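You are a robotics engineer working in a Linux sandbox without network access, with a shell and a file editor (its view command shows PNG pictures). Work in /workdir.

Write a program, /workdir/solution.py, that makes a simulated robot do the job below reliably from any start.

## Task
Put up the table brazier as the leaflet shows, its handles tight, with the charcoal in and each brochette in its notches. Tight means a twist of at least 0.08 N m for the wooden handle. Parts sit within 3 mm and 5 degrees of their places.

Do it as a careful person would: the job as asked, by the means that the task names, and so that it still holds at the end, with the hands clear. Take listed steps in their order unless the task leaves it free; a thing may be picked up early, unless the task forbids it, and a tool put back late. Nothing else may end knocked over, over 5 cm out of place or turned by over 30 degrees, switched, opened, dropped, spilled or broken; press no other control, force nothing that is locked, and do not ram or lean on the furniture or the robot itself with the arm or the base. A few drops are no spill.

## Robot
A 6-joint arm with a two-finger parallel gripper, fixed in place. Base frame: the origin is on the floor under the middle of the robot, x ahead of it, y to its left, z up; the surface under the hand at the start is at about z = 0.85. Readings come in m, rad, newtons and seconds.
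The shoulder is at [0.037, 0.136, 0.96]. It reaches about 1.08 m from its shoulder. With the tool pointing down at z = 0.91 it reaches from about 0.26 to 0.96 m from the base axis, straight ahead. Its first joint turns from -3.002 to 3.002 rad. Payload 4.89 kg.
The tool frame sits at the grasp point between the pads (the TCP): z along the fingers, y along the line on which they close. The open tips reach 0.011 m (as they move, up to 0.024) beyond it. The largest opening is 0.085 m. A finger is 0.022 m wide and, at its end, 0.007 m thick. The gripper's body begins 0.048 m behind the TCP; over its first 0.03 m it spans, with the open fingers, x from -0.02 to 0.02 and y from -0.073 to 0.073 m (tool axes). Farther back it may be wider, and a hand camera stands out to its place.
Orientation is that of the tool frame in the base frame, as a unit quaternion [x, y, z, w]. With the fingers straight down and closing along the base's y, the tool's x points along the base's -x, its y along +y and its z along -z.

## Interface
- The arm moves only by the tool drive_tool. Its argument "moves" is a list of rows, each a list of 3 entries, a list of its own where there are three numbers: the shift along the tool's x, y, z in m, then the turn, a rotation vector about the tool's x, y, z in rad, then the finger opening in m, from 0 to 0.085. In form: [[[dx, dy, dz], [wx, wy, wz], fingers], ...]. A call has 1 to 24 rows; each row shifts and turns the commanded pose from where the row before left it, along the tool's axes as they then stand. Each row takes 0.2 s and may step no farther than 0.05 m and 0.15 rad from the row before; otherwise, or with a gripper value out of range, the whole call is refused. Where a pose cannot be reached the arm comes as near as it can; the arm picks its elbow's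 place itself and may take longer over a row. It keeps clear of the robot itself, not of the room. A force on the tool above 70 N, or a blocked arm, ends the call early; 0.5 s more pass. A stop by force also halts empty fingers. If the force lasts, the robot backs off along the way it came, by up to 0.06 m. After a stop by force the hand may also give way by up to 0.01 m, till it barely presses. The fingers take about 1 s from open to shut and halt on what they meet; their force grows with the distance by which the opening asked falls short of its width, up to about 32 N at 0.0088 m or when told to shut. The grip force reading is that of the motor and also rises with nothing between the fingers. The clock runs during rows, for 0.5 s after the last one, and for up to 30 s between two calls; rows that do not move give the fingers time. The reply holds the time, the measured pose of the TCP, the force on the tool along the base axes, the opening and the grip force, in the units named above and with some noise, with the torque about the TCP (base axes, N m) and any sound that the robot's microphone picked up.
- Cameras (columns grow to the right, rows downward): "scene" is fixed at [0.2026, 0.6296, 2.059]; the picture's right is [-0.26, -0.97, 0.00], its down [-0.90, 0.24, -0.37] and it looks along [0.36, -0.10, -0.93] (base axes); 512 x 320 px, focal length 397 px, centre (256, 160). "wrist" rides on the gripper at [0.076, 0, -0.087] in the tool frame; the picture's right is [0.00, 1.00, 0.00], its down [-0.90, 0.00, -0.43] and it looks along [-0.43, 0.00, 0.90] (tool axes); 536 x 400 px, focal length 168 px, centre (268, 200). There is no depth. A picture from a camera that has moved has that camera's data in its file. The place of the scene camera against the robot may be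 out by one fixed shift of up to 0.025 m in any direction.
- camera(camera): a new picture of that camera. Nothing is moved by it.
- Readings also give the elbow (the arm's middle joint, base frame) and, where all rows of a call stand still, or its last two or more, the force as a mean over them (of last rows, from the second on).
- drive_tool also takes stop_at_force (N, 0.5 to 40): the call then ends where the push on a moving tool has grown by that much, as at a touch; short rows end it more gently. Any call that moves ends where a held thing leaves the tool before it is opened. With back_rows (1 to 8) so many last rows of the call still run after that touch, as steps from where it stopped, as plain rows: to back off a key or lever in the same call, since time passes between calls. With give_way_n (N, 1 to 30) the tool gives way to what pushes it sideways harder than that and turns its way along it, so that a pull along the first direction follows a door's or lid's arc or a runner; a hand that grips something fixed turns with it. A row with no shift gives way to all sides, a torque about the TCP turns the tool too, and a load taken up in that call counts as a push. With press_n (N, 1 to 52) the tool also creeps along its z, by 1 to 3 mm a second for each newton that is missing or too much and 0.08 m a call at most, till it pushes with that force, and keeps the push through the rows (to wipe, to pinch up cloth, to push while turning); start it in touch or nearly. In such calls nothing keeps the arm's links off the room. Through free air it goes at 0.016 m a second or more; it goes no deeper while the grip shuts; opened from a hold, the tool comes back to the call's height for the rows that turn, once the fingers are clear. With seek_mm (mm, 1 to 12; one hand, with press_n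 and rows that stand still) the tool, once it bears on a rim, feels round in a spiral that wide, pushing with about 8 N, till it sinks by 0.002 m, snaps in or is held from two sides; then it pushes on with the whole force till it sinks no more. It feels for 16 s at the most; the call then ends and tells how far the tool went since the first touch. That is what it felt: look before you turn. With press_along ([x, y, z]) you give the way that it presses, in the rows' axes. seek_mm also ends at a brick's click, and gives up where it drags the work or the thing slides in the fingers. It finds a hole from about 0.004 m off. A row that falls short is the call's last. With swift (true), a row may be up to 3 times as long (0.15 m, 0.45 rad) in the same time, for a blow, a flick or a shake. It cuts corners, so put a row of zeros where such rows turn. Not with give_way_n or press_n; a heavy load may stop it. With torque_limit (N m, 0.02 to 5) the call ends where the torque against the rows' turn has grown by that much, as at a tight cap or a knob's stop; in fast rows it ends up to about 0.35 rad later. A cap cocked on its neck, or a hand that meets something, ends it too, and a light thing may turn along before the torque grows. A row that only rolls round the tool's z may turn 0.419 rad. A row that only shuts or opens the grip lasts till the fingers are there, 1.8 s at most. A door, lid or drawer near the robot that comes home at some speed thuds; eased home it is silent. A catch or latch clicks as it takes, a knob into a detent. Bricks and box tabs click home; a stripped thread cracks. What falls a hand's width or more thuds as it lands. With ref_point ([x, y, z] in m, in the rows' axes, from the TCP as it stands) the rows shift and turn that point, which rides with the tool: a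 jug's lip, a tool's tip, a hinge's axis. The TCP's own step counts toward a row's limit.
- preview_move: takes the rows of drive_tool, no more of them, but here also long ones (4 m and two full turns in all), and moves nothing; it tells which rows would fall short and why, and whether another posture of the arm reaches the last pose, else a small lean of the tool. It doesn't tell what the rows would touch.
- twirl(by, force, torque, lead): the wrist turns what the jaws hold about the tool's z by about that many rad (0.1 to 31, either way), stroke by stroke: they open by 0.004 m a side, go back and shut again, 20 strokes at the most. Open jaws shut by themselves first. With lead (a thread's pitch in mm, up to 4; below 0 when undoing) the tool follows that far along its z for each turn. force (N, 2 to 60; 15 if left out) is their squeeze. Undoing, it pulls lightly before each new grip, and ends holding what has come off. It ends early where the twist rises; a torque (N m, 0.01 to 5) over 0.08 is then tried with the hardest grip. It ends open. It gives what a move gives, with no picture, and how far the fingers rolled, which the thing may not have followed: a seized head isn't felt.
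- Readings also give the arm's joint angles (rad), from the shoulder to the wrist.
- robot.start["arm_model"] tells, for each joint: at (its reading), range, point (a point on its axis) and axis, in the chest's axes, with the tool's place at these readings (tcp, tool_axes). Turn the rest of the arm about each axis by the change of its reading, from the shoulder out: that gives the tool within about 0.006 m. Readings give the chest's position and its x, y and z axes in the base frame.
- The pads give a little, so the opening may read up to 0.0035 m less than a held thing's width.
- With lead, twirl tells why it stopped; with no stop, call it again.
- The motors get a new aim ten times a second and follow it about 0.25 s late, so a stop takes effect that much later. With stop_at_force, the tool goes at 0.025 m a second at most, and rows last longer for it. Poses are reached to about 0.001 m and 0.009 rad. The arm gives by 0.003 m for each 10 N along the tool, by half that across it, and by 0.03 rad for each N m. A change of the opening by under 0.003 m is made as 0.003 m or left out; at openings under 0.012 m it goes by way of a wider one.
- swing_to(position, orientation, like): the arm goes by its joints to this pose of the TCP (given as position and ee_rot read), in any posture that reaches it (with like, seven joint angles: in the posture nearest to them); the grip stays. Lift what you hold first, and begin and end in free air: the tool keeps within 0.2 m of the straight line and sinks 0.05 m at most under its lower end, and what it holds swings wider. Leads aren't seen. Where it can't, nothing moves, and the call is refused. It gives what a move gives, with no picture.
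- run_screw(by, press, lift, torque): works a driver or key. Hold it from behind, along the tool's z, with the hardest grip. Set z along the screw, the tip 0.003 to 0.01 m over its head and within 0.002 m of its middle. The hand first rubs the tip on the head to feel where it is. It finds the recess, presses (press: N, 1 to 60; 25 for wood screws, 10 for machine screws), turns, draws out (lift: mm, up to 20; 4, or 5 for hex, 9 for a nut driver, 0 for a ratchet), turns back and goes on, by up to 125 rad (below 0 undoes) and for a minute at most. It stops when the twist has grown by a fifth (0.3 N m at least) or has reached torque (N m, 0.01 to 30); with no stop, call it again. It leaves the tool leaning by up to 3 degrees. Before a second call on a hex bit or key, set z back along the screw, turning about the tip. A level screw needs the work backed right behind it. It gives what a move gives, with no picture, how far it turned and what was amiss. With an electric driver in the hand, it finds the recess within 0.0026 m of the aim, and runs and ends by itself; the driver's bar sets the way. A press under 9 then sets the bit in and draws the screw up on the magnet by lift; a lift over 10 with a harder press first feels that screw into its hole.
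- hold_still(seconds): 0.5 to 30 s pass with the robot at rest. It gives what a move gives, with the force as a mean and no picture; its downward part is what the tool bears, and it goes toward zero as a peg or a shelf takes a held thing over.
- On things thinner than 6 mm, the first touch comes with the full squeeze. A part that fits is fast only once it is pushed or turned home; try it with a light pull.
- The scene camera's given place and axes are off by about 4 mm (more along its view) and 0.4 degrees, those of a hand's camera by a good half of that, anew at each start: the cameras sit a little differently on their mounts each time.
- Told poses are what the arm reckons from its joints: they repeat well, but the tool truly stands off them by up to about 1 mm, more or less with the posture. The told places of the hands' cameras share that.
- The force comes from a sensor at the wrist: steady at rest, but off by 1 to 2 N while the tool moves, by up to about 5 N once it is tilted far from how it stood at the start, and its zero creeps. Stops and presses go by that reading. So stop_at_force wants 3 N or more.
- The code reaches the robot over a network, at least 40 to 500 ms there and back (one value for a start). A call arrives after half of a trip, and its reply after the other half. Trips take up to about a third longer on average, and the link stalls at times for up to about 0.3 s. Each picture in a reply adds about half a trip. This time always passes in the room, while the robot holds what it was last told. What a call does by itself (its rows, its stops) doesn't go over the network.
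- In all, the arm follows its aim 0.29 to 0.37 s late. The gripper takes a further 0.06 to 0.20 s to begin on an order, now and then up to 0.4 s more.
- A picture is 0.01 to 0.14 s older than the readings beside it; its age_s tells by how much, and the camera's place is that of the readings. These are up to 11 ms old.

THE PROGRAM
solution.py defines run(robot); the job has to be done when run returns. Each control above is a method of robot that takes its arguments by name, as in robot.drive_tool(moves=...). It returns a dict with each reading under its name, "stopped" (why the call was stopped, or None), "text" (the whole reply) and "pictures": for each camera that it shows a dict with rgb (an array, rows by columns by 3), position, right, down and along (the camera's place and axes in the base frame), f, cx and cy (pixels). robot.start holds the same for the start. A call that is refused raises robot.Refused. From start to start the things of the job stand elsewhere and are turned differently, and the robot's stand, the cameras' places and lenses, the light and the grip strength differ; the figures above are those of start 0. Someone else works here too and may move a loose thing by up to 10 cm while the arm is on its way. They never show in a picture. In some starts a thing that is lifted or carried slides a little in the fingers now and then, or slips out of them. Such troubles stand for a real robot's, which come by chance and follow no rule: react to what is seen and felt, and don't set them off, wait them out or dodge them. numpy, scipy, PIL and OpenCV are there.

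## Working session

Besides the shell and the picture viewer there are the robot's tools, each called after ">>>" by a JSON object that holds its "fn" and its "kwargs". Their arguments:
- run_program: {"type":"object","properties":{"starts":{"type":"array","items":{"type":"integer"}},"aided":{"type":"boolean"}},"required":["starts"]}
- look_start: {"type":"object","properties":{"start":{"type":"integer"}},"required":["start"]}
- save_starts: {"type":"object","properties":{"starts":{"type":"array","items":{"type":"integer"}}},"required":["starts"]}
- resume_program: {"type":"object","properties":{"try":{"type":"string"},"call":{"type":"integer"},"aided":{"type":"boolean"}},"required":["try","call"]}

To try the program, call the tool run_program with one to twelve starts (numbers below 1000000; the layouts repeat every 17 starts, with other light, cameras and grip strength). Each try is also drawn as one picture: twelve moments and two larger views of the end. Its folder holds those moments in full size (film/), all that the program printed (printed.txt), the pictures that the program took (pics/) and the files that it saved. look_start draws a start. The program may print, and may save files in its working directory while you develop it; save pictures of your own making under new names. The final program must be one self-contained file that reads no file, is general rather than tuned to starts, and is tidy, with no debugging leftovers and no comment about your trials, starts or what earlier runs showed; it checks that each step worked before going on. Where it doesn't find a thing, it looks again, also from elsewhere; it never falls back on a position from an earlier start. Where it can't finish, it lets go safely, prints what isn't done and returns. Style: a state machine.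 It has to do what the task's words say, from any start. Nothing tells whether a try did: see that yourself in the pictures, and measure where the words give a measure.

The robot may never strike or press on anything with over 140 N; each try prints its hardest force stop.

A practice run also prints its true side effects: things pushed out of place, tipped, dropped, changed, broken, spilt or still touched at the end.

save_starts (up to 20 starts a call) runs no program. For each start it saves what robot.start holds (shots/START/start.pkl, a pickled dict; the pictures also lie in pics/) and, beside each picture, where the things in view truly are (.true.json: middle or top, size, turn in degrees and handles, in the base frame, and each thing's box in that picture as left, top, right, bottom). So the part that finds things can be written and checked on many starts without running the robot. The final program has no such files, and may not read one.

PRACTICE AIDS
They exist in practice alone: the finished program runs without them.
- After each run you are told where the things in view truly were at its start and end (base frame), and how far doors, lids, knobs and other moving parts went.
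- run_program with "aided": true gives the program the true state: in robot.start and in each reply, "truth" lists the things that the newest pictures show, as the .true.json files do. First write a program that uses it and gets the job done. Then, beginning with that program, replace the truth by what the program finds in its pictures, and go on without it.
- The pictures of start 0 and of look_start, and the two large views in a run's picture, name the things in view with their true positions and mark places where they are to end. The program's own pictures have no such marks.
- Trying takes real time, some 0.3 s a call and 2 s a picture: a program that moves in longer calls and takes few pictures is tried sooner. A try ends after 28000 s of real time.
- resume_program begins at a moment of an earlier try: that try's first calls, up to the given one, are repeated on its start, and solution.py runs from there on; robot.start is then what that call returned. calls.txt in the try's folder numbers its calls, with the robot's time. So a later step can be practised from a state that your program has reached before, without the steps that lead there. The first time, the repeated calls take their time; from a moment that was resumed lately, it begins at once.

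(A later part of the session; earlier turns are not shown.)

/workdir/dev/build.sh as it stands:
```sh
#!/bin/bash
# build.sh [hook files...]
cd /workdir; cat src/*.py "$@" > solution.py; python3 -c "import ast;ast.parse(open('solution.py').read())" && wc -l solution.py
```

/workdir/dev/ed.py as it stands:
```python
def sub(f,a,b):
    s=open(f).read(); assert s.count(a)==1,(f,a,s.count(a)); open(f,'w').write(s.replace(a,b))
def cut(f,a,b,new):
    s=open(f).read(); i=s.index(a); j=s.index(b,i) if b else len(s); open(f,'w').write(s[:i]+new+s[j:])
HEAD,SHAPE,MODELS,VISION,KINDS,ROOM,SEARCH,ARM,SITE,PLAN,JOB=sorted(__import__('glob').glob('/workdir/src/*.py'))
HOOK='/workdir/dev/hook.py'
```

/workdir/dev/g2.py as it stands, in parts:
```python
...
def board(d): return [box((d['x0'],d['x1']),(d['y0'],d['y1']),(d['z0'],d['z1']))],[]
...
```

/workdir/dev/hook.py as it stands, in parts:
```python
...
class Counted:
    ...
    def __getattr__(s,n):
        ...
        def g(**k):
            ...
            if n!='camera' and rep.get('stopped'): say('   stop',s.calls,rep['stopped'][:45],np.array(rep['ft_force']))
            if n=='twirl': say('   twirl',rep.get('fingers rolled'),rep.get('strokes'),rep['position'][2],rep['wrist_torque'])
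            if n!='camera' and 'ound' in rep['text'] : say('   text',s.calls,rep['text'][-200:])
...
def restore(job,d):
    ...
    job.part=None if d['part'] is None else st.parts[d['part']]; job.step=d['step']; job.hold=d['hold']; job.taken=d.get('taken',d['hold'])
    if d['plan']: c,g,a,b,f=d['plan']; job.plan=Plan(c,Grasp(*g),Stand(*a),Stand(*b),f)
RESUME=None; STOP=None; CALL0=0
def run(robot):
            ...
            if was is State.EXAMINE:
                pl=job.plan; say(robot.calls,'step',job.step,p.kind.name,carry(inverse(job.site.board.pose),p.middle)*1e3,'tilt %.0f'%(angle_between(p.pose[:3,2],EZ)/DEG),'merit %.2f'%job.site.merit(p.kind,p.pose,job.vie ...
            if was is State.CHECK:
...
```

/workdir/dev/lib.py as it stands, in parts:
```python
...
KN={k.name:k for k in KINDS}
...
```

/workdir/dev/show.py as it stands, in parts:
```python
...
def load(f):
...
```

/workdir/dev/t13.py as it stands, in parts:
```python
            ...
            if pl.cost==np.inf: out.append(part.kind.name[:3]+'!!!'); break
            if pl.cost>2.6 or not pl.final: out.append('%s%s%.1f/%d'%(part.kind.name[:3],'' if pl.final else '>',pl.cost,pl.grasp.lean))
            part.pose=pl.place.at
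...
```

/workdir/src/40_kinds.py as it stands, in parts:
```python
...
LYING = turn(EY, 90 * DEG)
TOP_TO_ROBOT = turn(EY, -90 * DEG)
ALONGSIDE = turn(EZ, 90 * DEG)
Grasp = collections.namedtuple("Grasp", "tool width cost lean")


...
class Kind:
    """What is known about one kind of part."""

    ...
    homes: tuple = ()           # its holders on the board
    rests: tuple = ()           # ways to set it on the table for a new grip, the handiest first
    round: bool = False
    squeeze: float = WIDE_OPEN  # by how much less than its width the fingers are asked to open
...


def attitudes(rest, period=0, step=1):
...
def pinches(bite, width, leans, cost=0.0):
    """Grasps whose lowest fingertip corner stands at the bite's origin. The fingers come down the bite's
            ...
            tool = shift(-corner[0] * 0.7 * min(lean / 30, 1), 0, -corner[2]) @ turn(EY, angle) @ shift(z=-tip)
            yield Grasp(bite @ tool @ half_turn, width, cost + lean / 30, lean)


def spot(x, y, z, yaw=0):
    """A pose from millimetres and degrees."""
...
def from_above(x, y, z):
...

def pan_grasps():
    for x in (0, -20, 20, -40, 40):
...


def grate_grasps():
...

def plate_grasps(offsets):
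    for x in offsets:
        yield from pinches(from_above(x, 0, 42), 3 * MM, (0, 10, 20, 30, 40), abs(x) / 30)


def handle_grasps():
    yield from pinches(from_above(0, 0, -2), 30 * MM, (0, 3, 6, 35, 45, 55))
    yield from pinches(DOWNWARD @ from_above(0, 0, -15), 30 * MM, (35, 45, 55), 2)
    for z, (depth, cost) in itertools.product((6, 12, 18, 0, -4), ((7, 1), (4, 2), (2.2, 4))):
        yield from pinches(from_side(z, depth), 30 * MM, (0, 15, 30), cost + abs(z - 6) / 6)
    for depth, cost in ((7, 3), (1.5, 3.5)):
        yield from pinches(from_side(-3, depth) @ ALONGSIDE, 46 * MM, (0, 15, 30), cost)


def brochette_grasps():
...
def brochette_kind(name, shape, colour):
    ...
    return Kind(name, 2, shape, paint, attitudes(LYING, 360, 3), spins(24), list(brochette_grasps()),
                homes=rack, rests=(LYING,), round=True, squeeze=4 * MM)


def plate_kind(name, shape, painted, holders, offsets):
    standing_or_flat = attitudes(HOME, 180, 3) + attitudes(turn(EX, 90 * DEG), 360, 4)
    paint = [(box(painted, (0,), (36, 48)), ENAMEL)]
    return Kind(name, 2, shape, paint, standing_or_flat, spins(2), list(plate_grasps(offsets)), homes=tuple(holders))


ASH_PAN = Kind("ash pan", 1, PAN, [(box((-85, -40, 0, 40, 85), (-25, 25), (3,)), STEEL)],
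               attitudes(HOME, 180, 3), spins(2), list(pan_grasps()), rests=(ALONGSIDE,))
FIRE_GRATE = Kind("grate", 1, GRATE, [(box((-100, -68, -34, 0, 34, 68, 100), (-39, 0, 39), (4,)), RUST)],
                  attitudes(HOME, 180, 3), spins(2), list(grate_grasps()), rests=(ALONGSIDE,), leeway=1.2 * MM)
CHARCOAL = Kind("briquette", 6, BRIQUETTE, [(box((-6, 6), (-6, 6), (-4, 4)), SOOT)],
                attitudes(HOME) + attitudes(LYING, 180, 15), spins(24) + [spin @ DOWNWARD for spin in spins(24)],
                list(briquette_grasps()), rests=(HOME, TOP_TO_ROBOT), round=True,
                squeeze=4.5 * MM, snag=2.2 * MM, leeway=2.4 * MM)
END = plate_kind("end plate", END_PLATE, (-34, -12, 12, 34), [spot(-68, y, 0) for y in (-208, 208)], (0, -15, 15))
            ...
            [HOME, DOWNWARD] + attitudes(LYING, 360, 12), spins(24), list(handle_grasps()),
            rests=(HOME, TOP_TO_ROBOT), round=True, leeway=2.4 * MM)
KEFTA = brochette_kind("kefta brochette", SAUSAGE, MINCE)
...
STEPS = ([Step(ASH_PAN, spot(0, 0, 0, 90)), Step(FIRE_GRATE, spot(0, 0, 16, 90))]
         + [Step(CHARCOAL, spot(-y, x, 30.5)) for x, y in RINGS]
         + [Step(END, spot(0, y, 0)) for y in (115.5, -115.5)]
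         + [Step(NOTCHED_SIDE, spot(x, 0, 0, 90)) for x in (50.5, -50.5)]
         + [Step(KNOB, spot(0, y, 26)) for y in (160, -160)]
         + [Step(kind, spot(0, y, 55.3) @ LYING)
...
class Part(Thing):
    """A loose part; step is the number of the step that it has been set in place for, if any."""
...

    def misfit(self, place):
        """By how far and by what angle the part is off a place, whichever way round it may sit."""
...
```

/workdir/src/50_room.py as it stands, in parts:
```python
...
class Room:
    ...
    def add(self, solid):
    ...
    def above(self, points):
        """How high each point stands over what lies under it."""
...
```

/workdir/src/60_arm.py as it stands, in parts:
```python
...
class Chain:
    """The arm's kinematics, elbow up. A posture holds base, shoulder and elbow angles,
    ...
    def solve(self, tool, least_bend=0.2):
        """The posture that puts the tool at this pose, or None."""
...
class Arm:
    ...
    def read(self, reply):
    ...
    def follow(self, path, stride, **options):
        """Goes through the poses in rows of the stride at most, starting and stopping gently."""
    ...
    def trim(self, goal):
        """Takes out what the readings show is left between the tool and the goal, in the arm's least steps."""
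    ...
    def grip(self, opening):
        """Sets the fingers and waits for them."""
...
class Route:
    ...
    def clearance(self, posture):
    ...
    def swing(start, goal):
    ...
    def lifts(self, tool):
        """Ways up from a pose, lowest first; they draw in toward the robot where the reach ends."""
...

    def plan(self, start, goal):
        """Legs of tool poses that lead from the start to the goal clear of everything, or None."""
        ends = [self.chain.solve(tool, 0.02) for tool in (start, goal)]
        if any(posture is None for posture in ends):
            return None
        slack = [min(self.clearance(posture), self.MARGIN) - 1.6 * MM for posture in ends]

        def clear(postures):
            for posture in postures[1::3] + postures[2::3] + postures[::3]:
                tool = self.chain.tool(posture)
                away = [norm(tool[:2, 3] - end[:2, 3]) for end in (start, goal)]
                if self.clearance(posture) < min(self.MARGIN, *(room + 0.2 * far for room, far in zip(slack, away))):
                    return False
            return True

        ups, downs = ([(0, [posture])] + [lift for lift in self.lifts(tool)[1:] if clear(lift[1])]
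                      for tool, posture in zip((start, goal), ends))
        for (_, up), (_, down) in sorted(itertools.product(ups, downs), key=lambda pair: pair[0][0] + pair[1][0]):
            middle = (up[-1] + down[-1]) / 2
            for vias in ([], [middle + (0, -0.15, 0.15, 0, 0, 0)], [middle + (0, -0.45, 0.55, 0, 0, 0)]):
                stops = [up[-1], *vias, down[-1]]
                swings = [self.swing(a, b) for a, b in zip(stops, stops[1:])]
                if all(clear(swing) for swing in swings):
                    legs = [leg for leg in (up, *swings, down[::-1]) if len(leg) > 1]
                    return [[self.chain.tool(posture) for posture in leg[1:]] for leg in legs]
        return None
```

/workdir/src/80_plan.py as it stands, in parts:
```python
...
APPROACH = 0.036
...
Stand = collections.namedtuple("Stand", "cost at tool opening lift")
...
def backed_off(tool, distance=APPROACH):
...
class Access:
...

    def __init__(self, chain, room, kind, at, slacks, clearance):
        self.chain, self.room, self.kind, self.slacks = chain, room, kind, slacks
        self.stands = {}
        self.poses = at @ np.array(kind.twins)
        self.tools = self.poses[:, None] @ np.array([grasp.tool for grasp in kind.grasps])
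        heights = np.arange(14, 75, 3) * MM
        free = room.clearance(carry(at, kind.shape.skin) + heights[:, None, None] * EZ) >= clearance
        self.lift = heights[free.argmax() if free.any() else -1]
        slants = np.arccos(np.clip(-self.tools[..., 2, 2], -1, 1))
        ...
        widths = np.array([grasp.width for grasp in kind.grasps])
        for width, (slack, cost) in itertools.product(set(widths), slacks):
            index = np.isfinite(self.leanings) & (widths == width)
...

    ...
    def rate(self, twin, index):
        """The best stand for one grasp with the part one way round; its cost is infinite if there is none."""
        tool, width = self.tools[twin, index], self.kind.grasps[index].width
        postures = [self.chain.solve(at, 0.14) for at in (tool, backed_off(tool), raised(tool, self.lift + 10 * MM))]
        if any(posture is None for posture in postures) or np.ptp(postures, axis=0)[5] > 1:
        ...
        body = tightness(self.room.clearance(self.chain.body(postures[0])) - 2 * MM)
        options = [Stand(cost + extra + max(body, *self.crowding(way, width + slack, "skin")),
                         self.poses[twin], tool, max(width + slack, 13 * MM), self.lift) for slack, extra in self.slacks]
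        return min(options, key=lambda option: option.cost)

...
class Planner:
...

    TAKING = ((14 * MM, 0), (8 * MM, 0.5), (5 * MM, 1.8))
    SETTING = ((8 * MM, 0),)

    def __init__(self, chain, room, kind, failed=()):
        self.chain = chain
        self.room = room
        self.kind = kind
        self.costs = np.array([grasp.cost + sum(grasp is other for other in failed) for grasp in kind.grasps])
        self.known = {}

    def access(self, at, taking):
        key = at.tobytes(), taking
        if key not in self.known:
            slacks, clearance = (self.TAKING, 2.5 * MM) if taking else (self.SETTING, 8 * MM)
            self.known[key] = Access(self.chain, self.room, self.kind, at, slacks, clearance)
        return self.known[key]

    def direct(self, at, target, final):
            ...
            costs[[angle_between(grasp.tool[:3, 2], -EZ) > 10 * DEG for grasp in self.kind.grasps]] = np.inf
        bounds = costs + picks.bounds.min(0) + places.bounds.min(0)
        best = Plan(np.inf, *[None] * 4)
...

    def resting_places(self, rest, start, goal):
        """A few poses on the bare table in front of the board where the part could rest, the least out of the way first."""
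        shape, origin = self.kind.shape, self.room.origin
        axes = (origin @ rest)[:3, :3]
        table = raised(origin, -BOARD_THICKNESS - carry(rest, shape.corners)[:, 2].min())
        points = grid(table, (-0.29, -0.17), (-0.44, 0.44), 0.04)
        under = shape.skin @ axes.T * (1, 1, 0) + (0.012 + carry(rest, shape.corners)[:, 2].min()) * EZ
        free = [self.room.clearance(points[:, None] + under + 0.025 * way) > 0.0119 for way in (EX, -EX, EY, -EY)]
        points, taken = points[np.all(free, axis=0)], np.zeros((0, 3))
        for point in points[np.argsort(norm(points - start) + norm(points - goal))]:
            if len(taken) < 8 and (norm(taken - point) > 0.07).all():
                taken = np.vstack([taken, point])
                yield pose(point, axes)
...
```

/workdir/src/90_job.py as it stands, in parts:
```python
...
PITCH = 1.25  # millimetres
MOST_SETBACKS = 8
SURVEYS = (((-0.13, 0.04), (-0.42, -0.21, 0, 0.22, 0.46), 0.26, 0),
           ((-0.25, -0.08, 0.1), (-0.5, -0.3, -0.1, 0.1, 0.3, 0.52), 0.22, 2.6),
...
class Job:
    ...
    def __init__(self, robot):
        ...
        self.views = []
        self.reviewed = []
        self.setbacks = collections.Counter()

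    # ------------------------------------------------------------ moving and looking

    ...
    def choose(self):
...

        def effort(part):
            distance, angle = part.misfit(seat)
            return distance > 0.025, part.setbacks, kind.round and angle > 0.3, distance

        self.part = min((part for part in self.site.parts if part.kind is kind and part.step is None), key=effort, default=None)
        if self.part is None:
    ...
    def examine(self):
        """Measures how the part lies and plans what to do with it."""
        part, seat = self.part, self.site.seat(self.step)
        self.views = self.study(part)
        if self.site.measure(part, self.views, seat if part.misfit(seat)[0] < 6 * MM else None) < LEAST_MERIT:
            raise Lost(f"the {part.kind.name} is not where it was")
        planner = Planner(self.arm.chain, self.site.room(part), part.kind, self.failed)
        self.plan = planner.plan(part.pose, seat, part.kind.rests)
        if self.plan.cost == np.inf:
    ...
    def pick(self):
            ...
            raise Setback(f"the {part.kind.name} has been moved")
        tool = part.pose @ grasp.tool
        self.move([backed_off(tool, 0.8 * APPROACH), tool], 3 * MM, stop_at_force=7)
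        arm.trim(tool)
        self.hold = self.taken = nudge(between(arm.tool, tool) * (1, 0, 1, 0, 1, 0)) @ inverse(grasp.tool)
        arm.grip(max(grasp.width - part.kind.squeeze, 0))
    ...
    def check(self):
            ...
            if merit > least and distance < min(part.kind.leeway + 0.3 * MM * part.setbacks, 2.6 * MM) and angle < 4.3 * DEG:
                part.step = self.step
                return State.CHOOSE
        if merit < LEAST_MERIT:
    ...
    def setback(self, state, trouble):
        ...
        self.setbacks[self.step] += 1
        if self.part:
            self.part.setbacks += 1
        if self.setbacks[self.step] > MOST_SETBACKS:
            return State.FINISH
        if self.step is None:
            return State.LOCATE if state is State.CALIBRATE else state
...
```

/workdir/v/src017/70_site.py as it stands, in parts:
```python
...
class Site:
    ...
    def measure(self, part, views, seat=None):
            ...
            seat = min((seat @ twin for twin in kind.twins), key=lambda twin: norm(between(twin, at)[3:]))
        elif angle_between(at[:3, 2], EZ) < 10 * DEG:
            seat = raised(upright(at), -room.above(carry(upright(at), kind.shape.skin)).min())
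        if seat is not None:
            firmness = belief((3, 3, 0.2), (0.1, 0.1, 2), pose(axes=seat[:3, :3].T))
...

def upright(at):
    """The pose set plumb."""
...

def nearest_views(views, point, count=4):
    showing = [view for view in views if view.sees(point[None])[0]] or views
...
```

```bash
cd /workdir && python3 - <<'EOF'
exec(open('/workdir/dev/ed.py').read())
# route: second, more lenient pass
cut(ARM,'    def plan(self, start, goal):',None,'''    def plan(self, start, goal):
        """Legs of tool poses that lead from the start to the goal clear of everything, or None."""
        ends = [self.chain.solve(tool, 0.02) for tool in (start, goal)]
        if any(posture is None for posture in ends):
            return None
        return self.search(ends, 0.2) or self.search(ends, 0.04)

    def search(self, ends, widening):
        """Tries ever higher ways; the clearance at either end has to widen to the margin at the given rate."""
        tools = [self.chain.tool(posture) for posture in ends]
        slack = [min(self.clearance(posture), self.MARGIN) - 1.6 * MM for posture in ends]

        def clear(postures):
            for posture in postures[1::3] + postures[2::3] + postures[::3]:
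                away = [norm(self.chain.tool(posture)[:2, 3] - end[:2, 3]) for end in tools]
                if self.clearance(posture) < min(self.MARGIN, *(room + widening * far for room, far in zip(slack, away))):
                    return False
            return True

        ups, downs = ([(0, [posture])] + [lift for lift in self.lifts(tool)[1:] if clear(lift[1])]
                      for tool, posture in zip(tools, ends))
        for (_, up), (_, down) in sorted(itertools.product(ups, downs), key=lambda pair: pair[0][0] + pair[1][0]):
            middle = (up[-1] + down[-1]) / 2
            for vias in ([], [middle + (0, -0.15, 0.15, 0, 0, 0)], [middle + (0, -0.45, 0.55, 0, 0, 0)]):
                stops = [up[-1], *vias, down[-1]]
                swings = [self.swing(a, b) for a, b in zip(stops, stops[1:])]
                if all(clear(swing) for swing in swings):
                    legs = [leg for leg in (up, *swings, down[::-1]) if len(leg) > 1]
                    return [[self.chain.tool(posture) for posture in leg[1:]] for leg in legs]
        return None
''')
sub(KINDS,'''Grasp = collections.namedtuple("Grasp", "tool width cost lean")
''','''FLAT = turn(EX, 90 * DEG)

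# The tool's pose against the part when it holds it, and when it has come up to it. These differ
# only where the part is first tipped up on one finger; tip is then the turn that this gives it.
Grasp = collections.namedtuple("Grasp", "tool reach width cost tip")
''')
sub(KINDS,'''            yield Grasp(bite @ tool @ half_turn, width, cost + lean / 30, lean)
''','''            yield Grasp(bite @ tool @ half_turn, bite @ tool @ half_turn, width, cost + lean / 30, None)
''')
sub(KINDS,'''    rests: tuple = ()           # ways to set it on the table for a new grip, the handiest first
''','''    rests: tuple = ()           # lists of places to set it down for a new grip, the handiest list first
''')
sub(KINDS,'''def pan_grasps():''','''def on_table(shape, attitude):
    """Places on the table in front of the board."""
    height = -BOARD_THICKNESS - carry(attitude, shape.corners)[:, 2].min()
    return [shift(x * MM, y * MM, height) @ attitude for x in range(-290, -160, 40) for y in range(-440, 441, 40)]


def pan_grasps():''')
cut(KINDS,'def plate_grasps','def handle_grasps','''def plate_grasps(offsets):
    """By the faces from above. A flat plate is taken by its edges, or, if its top edge juts out
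    over that of the board, scooped up with one finger under it."""
    for x in offsets:
        yield from pinches(from_above(x, 0, 42), 3 * MM, (0, 10, 20, 30, 40), abs(x) / 30)
        for face in spins(2):
            yield from pinches(face @ shift(x * MM, 0, 30 * MM) @ inverse(FLAT) @ from_above(0, 0, -2.2), 60 * MM, (0,), abs(x) / 30)
    top, tip = np.array([0, 0, 60 * MM]), turn(EX, -35 * DEG)
    for face, grasp in itertools.product(spins(2), pinches(from_above(0, 0, 52.5), 3 * MM, (0,))):
        reach = pose(top - carry(tip, top) + carry(tip, 6.1 * MM * EY)) @ tip @ grasp.tool
        yield Grasp(face @ grasp.tool, face @ reach, 3 * MM, 0, face @ tip @ inverse(face))


''')
sub(KINDS,"homes=rack, rests=(LYING,), round","homes=rack, rests=(on_table(shape, LYING),), round")
sub(KINDS,'''attitudes(turn(EX, 90 * DEG), 360, 4)''','attitudes(FLAT, 360, 4)')
sub(KINDS,'''    return Kind(name, 2, shape, paint, standing_or_flat, spins(2), list(plate_grasps(offsets)), homes=tuple(holders))
''','''    jutting = [spot(-78, y, 1.5, -90) @ FLAT for y in range(-400, 401, 40)]
    return Kind(name, 2, shape, paint, standing_or_flat, spins(2), list(plate_grasps(offsets)),
                homes=tuple(holders), rests=(jutting,), squeeze=6 * MM)
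''')
sub(KINDS,"list(pan_grasps()), rests=(ALONGSIDE,))","list(pan_grasps()), rests=(on_table(PAN, ALONGSIDE),))")
sub(KINDS,"list(grate_grasps()), rests=(ALONGSIDE,), leeway","list(grate_grasps()), rests=(on_table(GRATE, ALONGSIDE),),\n                  leeway")
sub(KINDS,"rests=(HOME, TOP_TO_ROBOT), round=True,\n                squeeze","rests=(on_table(BRIQUETTE, HOME), on_table(BRIQUETTE, TOP_TO_ROBOT)),\n                round=True, squeeze")
sub(KINDS,"rests=(HOME, TOP_TO_ROBOT), round=True, leeway","rests=(on_table(HANDLE, HOME), on_table(HANDLE, TOP_TO_ROBOT)), round=True, leeway")
cut(KINDS,'    def misfit(self, place):',None,'''    def tilt(self, place):
        """The angle between the part's axis and that of a place."""
        return min(angle_between((self.pose @ twin)[:3, 2], place[:3, 2]) for twin in self.kind.twins)

    def misfit(self, place):
        """By how far and by what angle the part is off a place, whichever way round it may sit."""
        distance = norm(self.middle - carry(place, self.shape.middle))
        if self.kind.round:
            return distance, self.tilt(place)
        return distance, min(norm(between(self.pose @ twin, place)[3:]) for twin in self.kind.twins)
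''')
# planner
sub(PLAN,'''    def __init__(self, chain, room, kind, at, slacks, clearance):
        self.chain, self.room, self.kind, self.slacks = chain, room, kind, slacks
        self.stands = {}
        self.poses = at @ np.array(kind.twins)
        self.tools = self.poses[:, None] @ np.array([grasp.tool for grasp in kind.grasps])
        heights = np.arange(14, 75, 3) * MM
        free = room.clearance(carry(at, kind.shape.skin) + heights[:, None, None] * EZ) >= clearance
''','''    TAKING = ((14 * MM, 0), (8 * MM, 0.5), (5 * MM, 1.8))
    SETTING = ((8 * MM, 0),)

    def __init__(self, chain, room, kind, at, taking):
        self.chain, self.room, self.kind = chain, room, kind
        self.slacks = self.TAKING if taking else self.SETTING
        self.stands = {}
        self.poses = at @ np.array(kind.twins)
        self.tools = self.poses[:, None] @ np.array([grasp.reach if taking else grasp.tool for grasp in kind.grasps])
        heights = np.arange(14, 75, 3) * MM
        free = room.clearance(carry(at, kind.shape.skin) + heights[:, None, None] * EZ) >= (2.5 if taking else 8) * MM
''')
sub(PLAN,"for width, (slack, cost) in itertools.product(set(widths), slacks):","for width, (slack, cost) in itertools.product(set(widths), self.slacks):")
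sub(PLAN,'''        tool, width = self.tools[twin, index], self.kind.grasps[index].width
''','''        tool, grasp = self.tools[twin, index], self.kind.grasps[index]
''')
sub(PLAN,'''        options = [Stand(cost + extra + max(body, *self.crowding(way, width + slack, "skin")),
                         self.poses[twin], tool, max(width + slack, 13 * MM), self.lift) for slack, extra in self.slacks]
''','''        options = [Stand(cost + extra + max(body, *self.crowding(way, grasp.width + slack, "skin")),
                         self.poses[twin], tool, max(grasp.width + slack, 13 * MM), self.lift)
                   for slack, extra in (self.slacks if grasp.tip is None else self.slacks[:1])]
''')
sub(PLAN,'''    TAKING = ((14 * MM, 0), (8 * MM, 0.5), (5 * MM, 1.8))
    SETTING = ((8 * MM, 0),)

    def __init__(self, chain, room, kind, failed=()):''','''    def __init__(self, chain, room, kind, failed=()):''')
sub(PLAN,'''            slacks, clearance = (self.TAKING, 2.5 * MM) if taking else (self.SETTING, 8 * MM)
            self.known[key] = Access(self.chain, self.room, self.kind, at, slacks, clearance)
''','''            self.known[key] = Access(self.chain, self.room, self.kind, at, taking)
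''')
sub(PLAN,'''        bounds = costs + picks''','''        if abs(at[2, 1]) < math.cos(6 * DEG):
            costs[[grasp.tip is not None for grasp in self.kind.grasps]] = np.inf
        bounds = costs + picks''')
cut(PLAN,'    def resting_places','    def plan(','''    def resting_places(self, rest, start, goal):
        """A few of a rest's places that are free, the least out of the way first."""
        places, taken = self.room.origin @ np.array(rest), np.zeros((0, 3))
        for place in places[np.argsort(norm(places[:, :3, 3] - start) + norm(places[:, :3, 3] - goal))]:
            if len(taken) < 8 and (norm(taken - place[:3, 3]) > 0.07).all():
                under = carry(place, self.kind.shape.skin)
                under[:, 2] = under[:, 2].min() + 6.1 * MM
                if self.room.clearance(under + 0.012 * np.array([[EX], [-EX], [EY], [-EY]])).min() > 5.9 * MM:
                    taken = np.vstack([taken, place[:3, 3]])
                    yield place

''')
# measure: level on whichever axis is plumb
sub(SITE,'''        elif angle_between(at[:3, 2], EZ) < 10 * DEG:
            seat = raised(upright(at), -room.above(carry(upright(at), kind.shape.skin)).min())
''','''        else:
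            axis = at[:3, 2 if kind.round else np.abs(at[2, :3]).argmax()]
            if abs(axis[2]) > math.cos(10 * DEG):
                seat = plumb(at, axis * np.sign(axis[2]), kind.shape.middle)
                seat = raised(seat, -room.above(carry(seat, kind.shape.skin)).min())
''')
cut(SITE,'def upright(at)','def nearest_views','''def plumb(at, axis, pivot):
    """The pose turned about a point of its own so that the axis stands straight up."""
    point = carry(at, pivot)
    return pose(point) @ turn(np.cross(axis, EZ), angle_between(axis, EZ)) @ pose(-point) @ at


''')
# job
sub(JOB,'''        self.reviewed = []
''','''        self.failed = []
        self.reviewed = []
''')
cut(JOB,'''        def effort(part):''','''        self.part = min(''','''        def effort(part):
            distance = part.misfit(seat)[0]
            return distance > 0.025, part.setbacks, part.tilt(seat) > 0.3, distance

''')
sub(JOB,'''        tool = part.pose @ grasp.tool
        self.move([backed_off(tool, 0.8 * APPROACH), tool], 3 * MM, stop_at_force=7)
        arm.trim(tool)
''','''        tool = part.pose @ grasp.reach
        self.move([backed_off(tool, 0.8 * APPROACH), tool], 3 * MM, stop_at_force=7)
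        arm.trim(tool)
        if grasp.tip is not None:
            part.pose = part.pose @ grasp.tip
            tool = part.pose @ grasp.tool
            self.plan = self.plan._replace(pick=stand._replace(at=part.pose))
            self.move([tool], 3 * MM)
''')
sub(JOB,'''        if self.part:
            self.part.setbacks += 1
''','''        if self.part:
            self.part.setbacks += 1
        if state in (State.PICK, State.CARRY, State.SET):
            self.failed.append(self.plan.grasp)
''')
sub(JOB,'''                part.step = self.step
                return State.CHOOSE''','''                part.step, self.failed = self.step, []
                return State.CHOOSE''')
sub(HOOK,"pl.grasp.lean,pl.final","angle_between(pl.pick.tool[:3,2],-EZ)/DEG,pl.final")
sub(HOOK,"job.plan=Plan(c,Grasp(*g),Stand(*a),Stand(*b),f)","job.plan=Plan(c,Grasp(*g) if len(g)==5 else Grasp(g[0],g[0],g[1],g[2],None),Stand(*a),Stand(*b),f)")
EOF
sed -i 's/pl.grasp.lean/angle_between(pl.pick.tool[:3,2],-EZ)\/DEG/' dev/t13.py
cat > dev/t31.py <<'EOF'
exec(open('/workdir/dev/lib.py').read())
lay=pickle.load(open('/workdir/v/lay.pkl','rb')); np.set_printoptions(precision=1)
g=[g for g in END.grasps if g.tip is not None][0]; P=spot(-78,0,1.5,-90)@FLAT
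for T in (P@g.reach,P@g.tip@g.tool):
    c=carry(T,[(0,y,fingertip(.017)) for y in (-.016,-.0085,.0085,.016)]); print(T[:3,2],(c[:,[0,2]]*1e3).tolist())
print(carry(P,(0,0,.06))*1e3,carry(P@g.tip,(0,0,.06))*1e3)
for s in map(int,sys.argv[1:]):
  for step in (8,9,10,11):
    F,parts=lay[s]; site=Site(raised(F,-0.03)); site.surveys=1
    ch=Chain(pickle.load(open(f'/workdir/shots/{s}/start.pkl','rb')))
    site.parts=[Part(KN[n],p) for n,p in parts]
    for k,st in enumerate(STEPS[:step]):
        q=next(p for p in site.parts if p.kind is st.kind and p.step is None); q.step=k; q.pose=F@st.seat
    p=next(p for p in site.parts if p.kind is STEPS[step].kind and p.step is None)
    p.pose=site.board.pose@spot(-200,-100,-10.5,30)@FLAT; out=[]; t=time.time()
    for _ in range(3):
        pl=Planner(ch,site.room(p),p.kind).plan(p.pose,F@STEPS[step].seat,p.kind.rests)
        if pl.cost==np.inf: out.append('none'); break
        out.append('%.1f %s'%(pl.cost,(pl.place.at[:3,3]-site.board.pose[:3,3])*1e3)); p.pose=pl.place.at
        if pl.final: break
    print(s,step,out,'%.0fs'%(time.time()-t))
EOF
python3 dev/t31.py 0 4 8
```

```text
[ 0.8 -0.  -0.6] [[-137.48450331376657, -10.946623094361174], [-133.18268004113372, -4.802982762193736], [-123.43188062316594, 9.122601990719126], [-119.1300573505331, 15.266242322886566]]
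[ 0.8 -0.  -0.6] [[-130.13244223284747, 18.47113561653873], [-125.83061896021464, 24.61477594870617], [-116.07981954224685, 38.540360701619036], [-111.777996269614, 44.68400103378647]]
[-138.    -0.     1.5] [-127.1   -0.    35.9]
0 8 ['7.1 [-78.4 359.9   1.3]', '5.6 [ -0.1 115.5  29.9]'] 1s
0 9 ['7.0 [-78.3 279.9   1.4]', '5.5 [   0.1 -115.5   30.1]'] 1s
0 10 ['7.3 [-78.4 359.9   1.3]', '5.8 [50.5  0.1 30. ]'] 1s
0 11 ['7.3 [-78.4 359.9   1.3]', '5.8 [-50.5  -0.1  30. ]'] 1s
4 8 ['none'] 0s
4 9 ['7.0 [-77.7 280.1   1.5]', '5.5 [  -0.1 -115.5   30. ]'] 1s
4 10 ['none'] 0s
4 11 ['7.4 [-78.   40.1   1.5]', '5.9 [-50.5   0.1  30. ]'] 1s
8 8 ['7.1 [-77.7 280.1   1.5]', '5.6 [  0.1 115.5  30. ]'] 1s
8 9 ['7.0 [-77.7 280.1   1.5]', '5.5 [  -0.1 -115.5   30. ]'] 0s
8 10 ['7.3 [-78.   40.1   1.5]', '5.8 [50.5 -0.1 30. ]'] 1s
8 11 ['7.2 [-78.   40.1   1.5]', '5.7 [-50.5   0.1  30. ]'] 0s
```

```bash
cd /workdir && python3 - <<'EOF'
exec(open('/workdir/dev/ed.py').read())
sub(KINDS,"carry(tip, 6.1 * MM * EY)) @ tip","carry(tip, 6.1 * MM * EY) - 1 * MM * EZ) @ tip")
sub(JOB,"MOST_SETBACKS = 8\n","MOST_SETBACKS, MOST_PLANS = 11, 24  # for any one step\n")
sub(JOB,'''        self.setbacks = collections.Counter()
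''','''        self.setbacks = collections.Counter()
        self.plans = collections.Counter()
''')
sub(JOB,'''        part, seat = self.part, self.site.seat(self.step)
        self.views = self.study(part)
''','''        part, seat = self.part, self.site.seat(self.step)
        self.plans[self.step] += 1
        if self.plans[self.step] > MOST_PLANS:
            return State.FINISH
        self.views = self.study(part)
''')
import pickle
P={s:[round(float(x),3) for x in pickle.load(open(f'/workdir/shots/{s}/start.pkl','rb'))['position']] for s in range(17)}
print(P)
open('/workdir/dev/drop.py','w').write('''

# ======== dev: let a plate fall flat on purpose
DROPS=%r
_carry=Job.carry; _dropped=set()
def _drop(self):
    if self.step in (9,11) and self.step not in _dropped and any(norm(np.subtract(self.robot.start['position'],p))<0.0015 for p in DROPS):
        _dropped.add(self.step); sign=1 if self.robot.start['position'][2]*1000%%2<1 else -1
        for x,y,yaw in ((-190,-40,60),(-110,60,100)):
            at=self.site.board.pose@spot(x-40*(self.step==11),y,22,yaw)@turn(EX,sign*25*DEG)
            if self.travel([at@twin@inverse(self.hold) for twin in spins(2)]): break
        self.arm.grip(0.07); self.arm.follow([raised(self.arm.aim,0.06)],0.02); self.arm.opening=0.069
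        self.hold=inverse(self.arm.tool)@at
        raise Setback('dropped on purpose')
    return _carry(self)
Job.carry=_drop
'''%[P[s] for s in (0,7,8,12)])
EOF
dev/build.sh dev/hook.py dev/drop.py
```

```text
{0: [0.402, 0.193, 1.211], 1: [0.552, 0.092, 1.212], 2: [0.325, 0.211, 1.232], 3: [0.267, 0.422, 1.138], 4: [0.464, 0.152, 1.188], 5: [0.543, -0.14, 1.215], 6: [0.287, 0.441, 1.23], 7: [0.436, 0.186, 1.166], 8: [0.477, 0.187, 1.176], 9: [0.353, 0.475, 1.148], 10: [0.541, -0.146, 1.127], 11: [0.375, 0.378, 1.141], 12: [0.412, 0.256, 1.165], 13: [0.538, -0.16, 1.196], 14: [0.513, -0.157, 1.157], 15: [0.482, 0.128, 1.227], 16: [0.527, -0.191, 1.163]}
1929 solution.py
```

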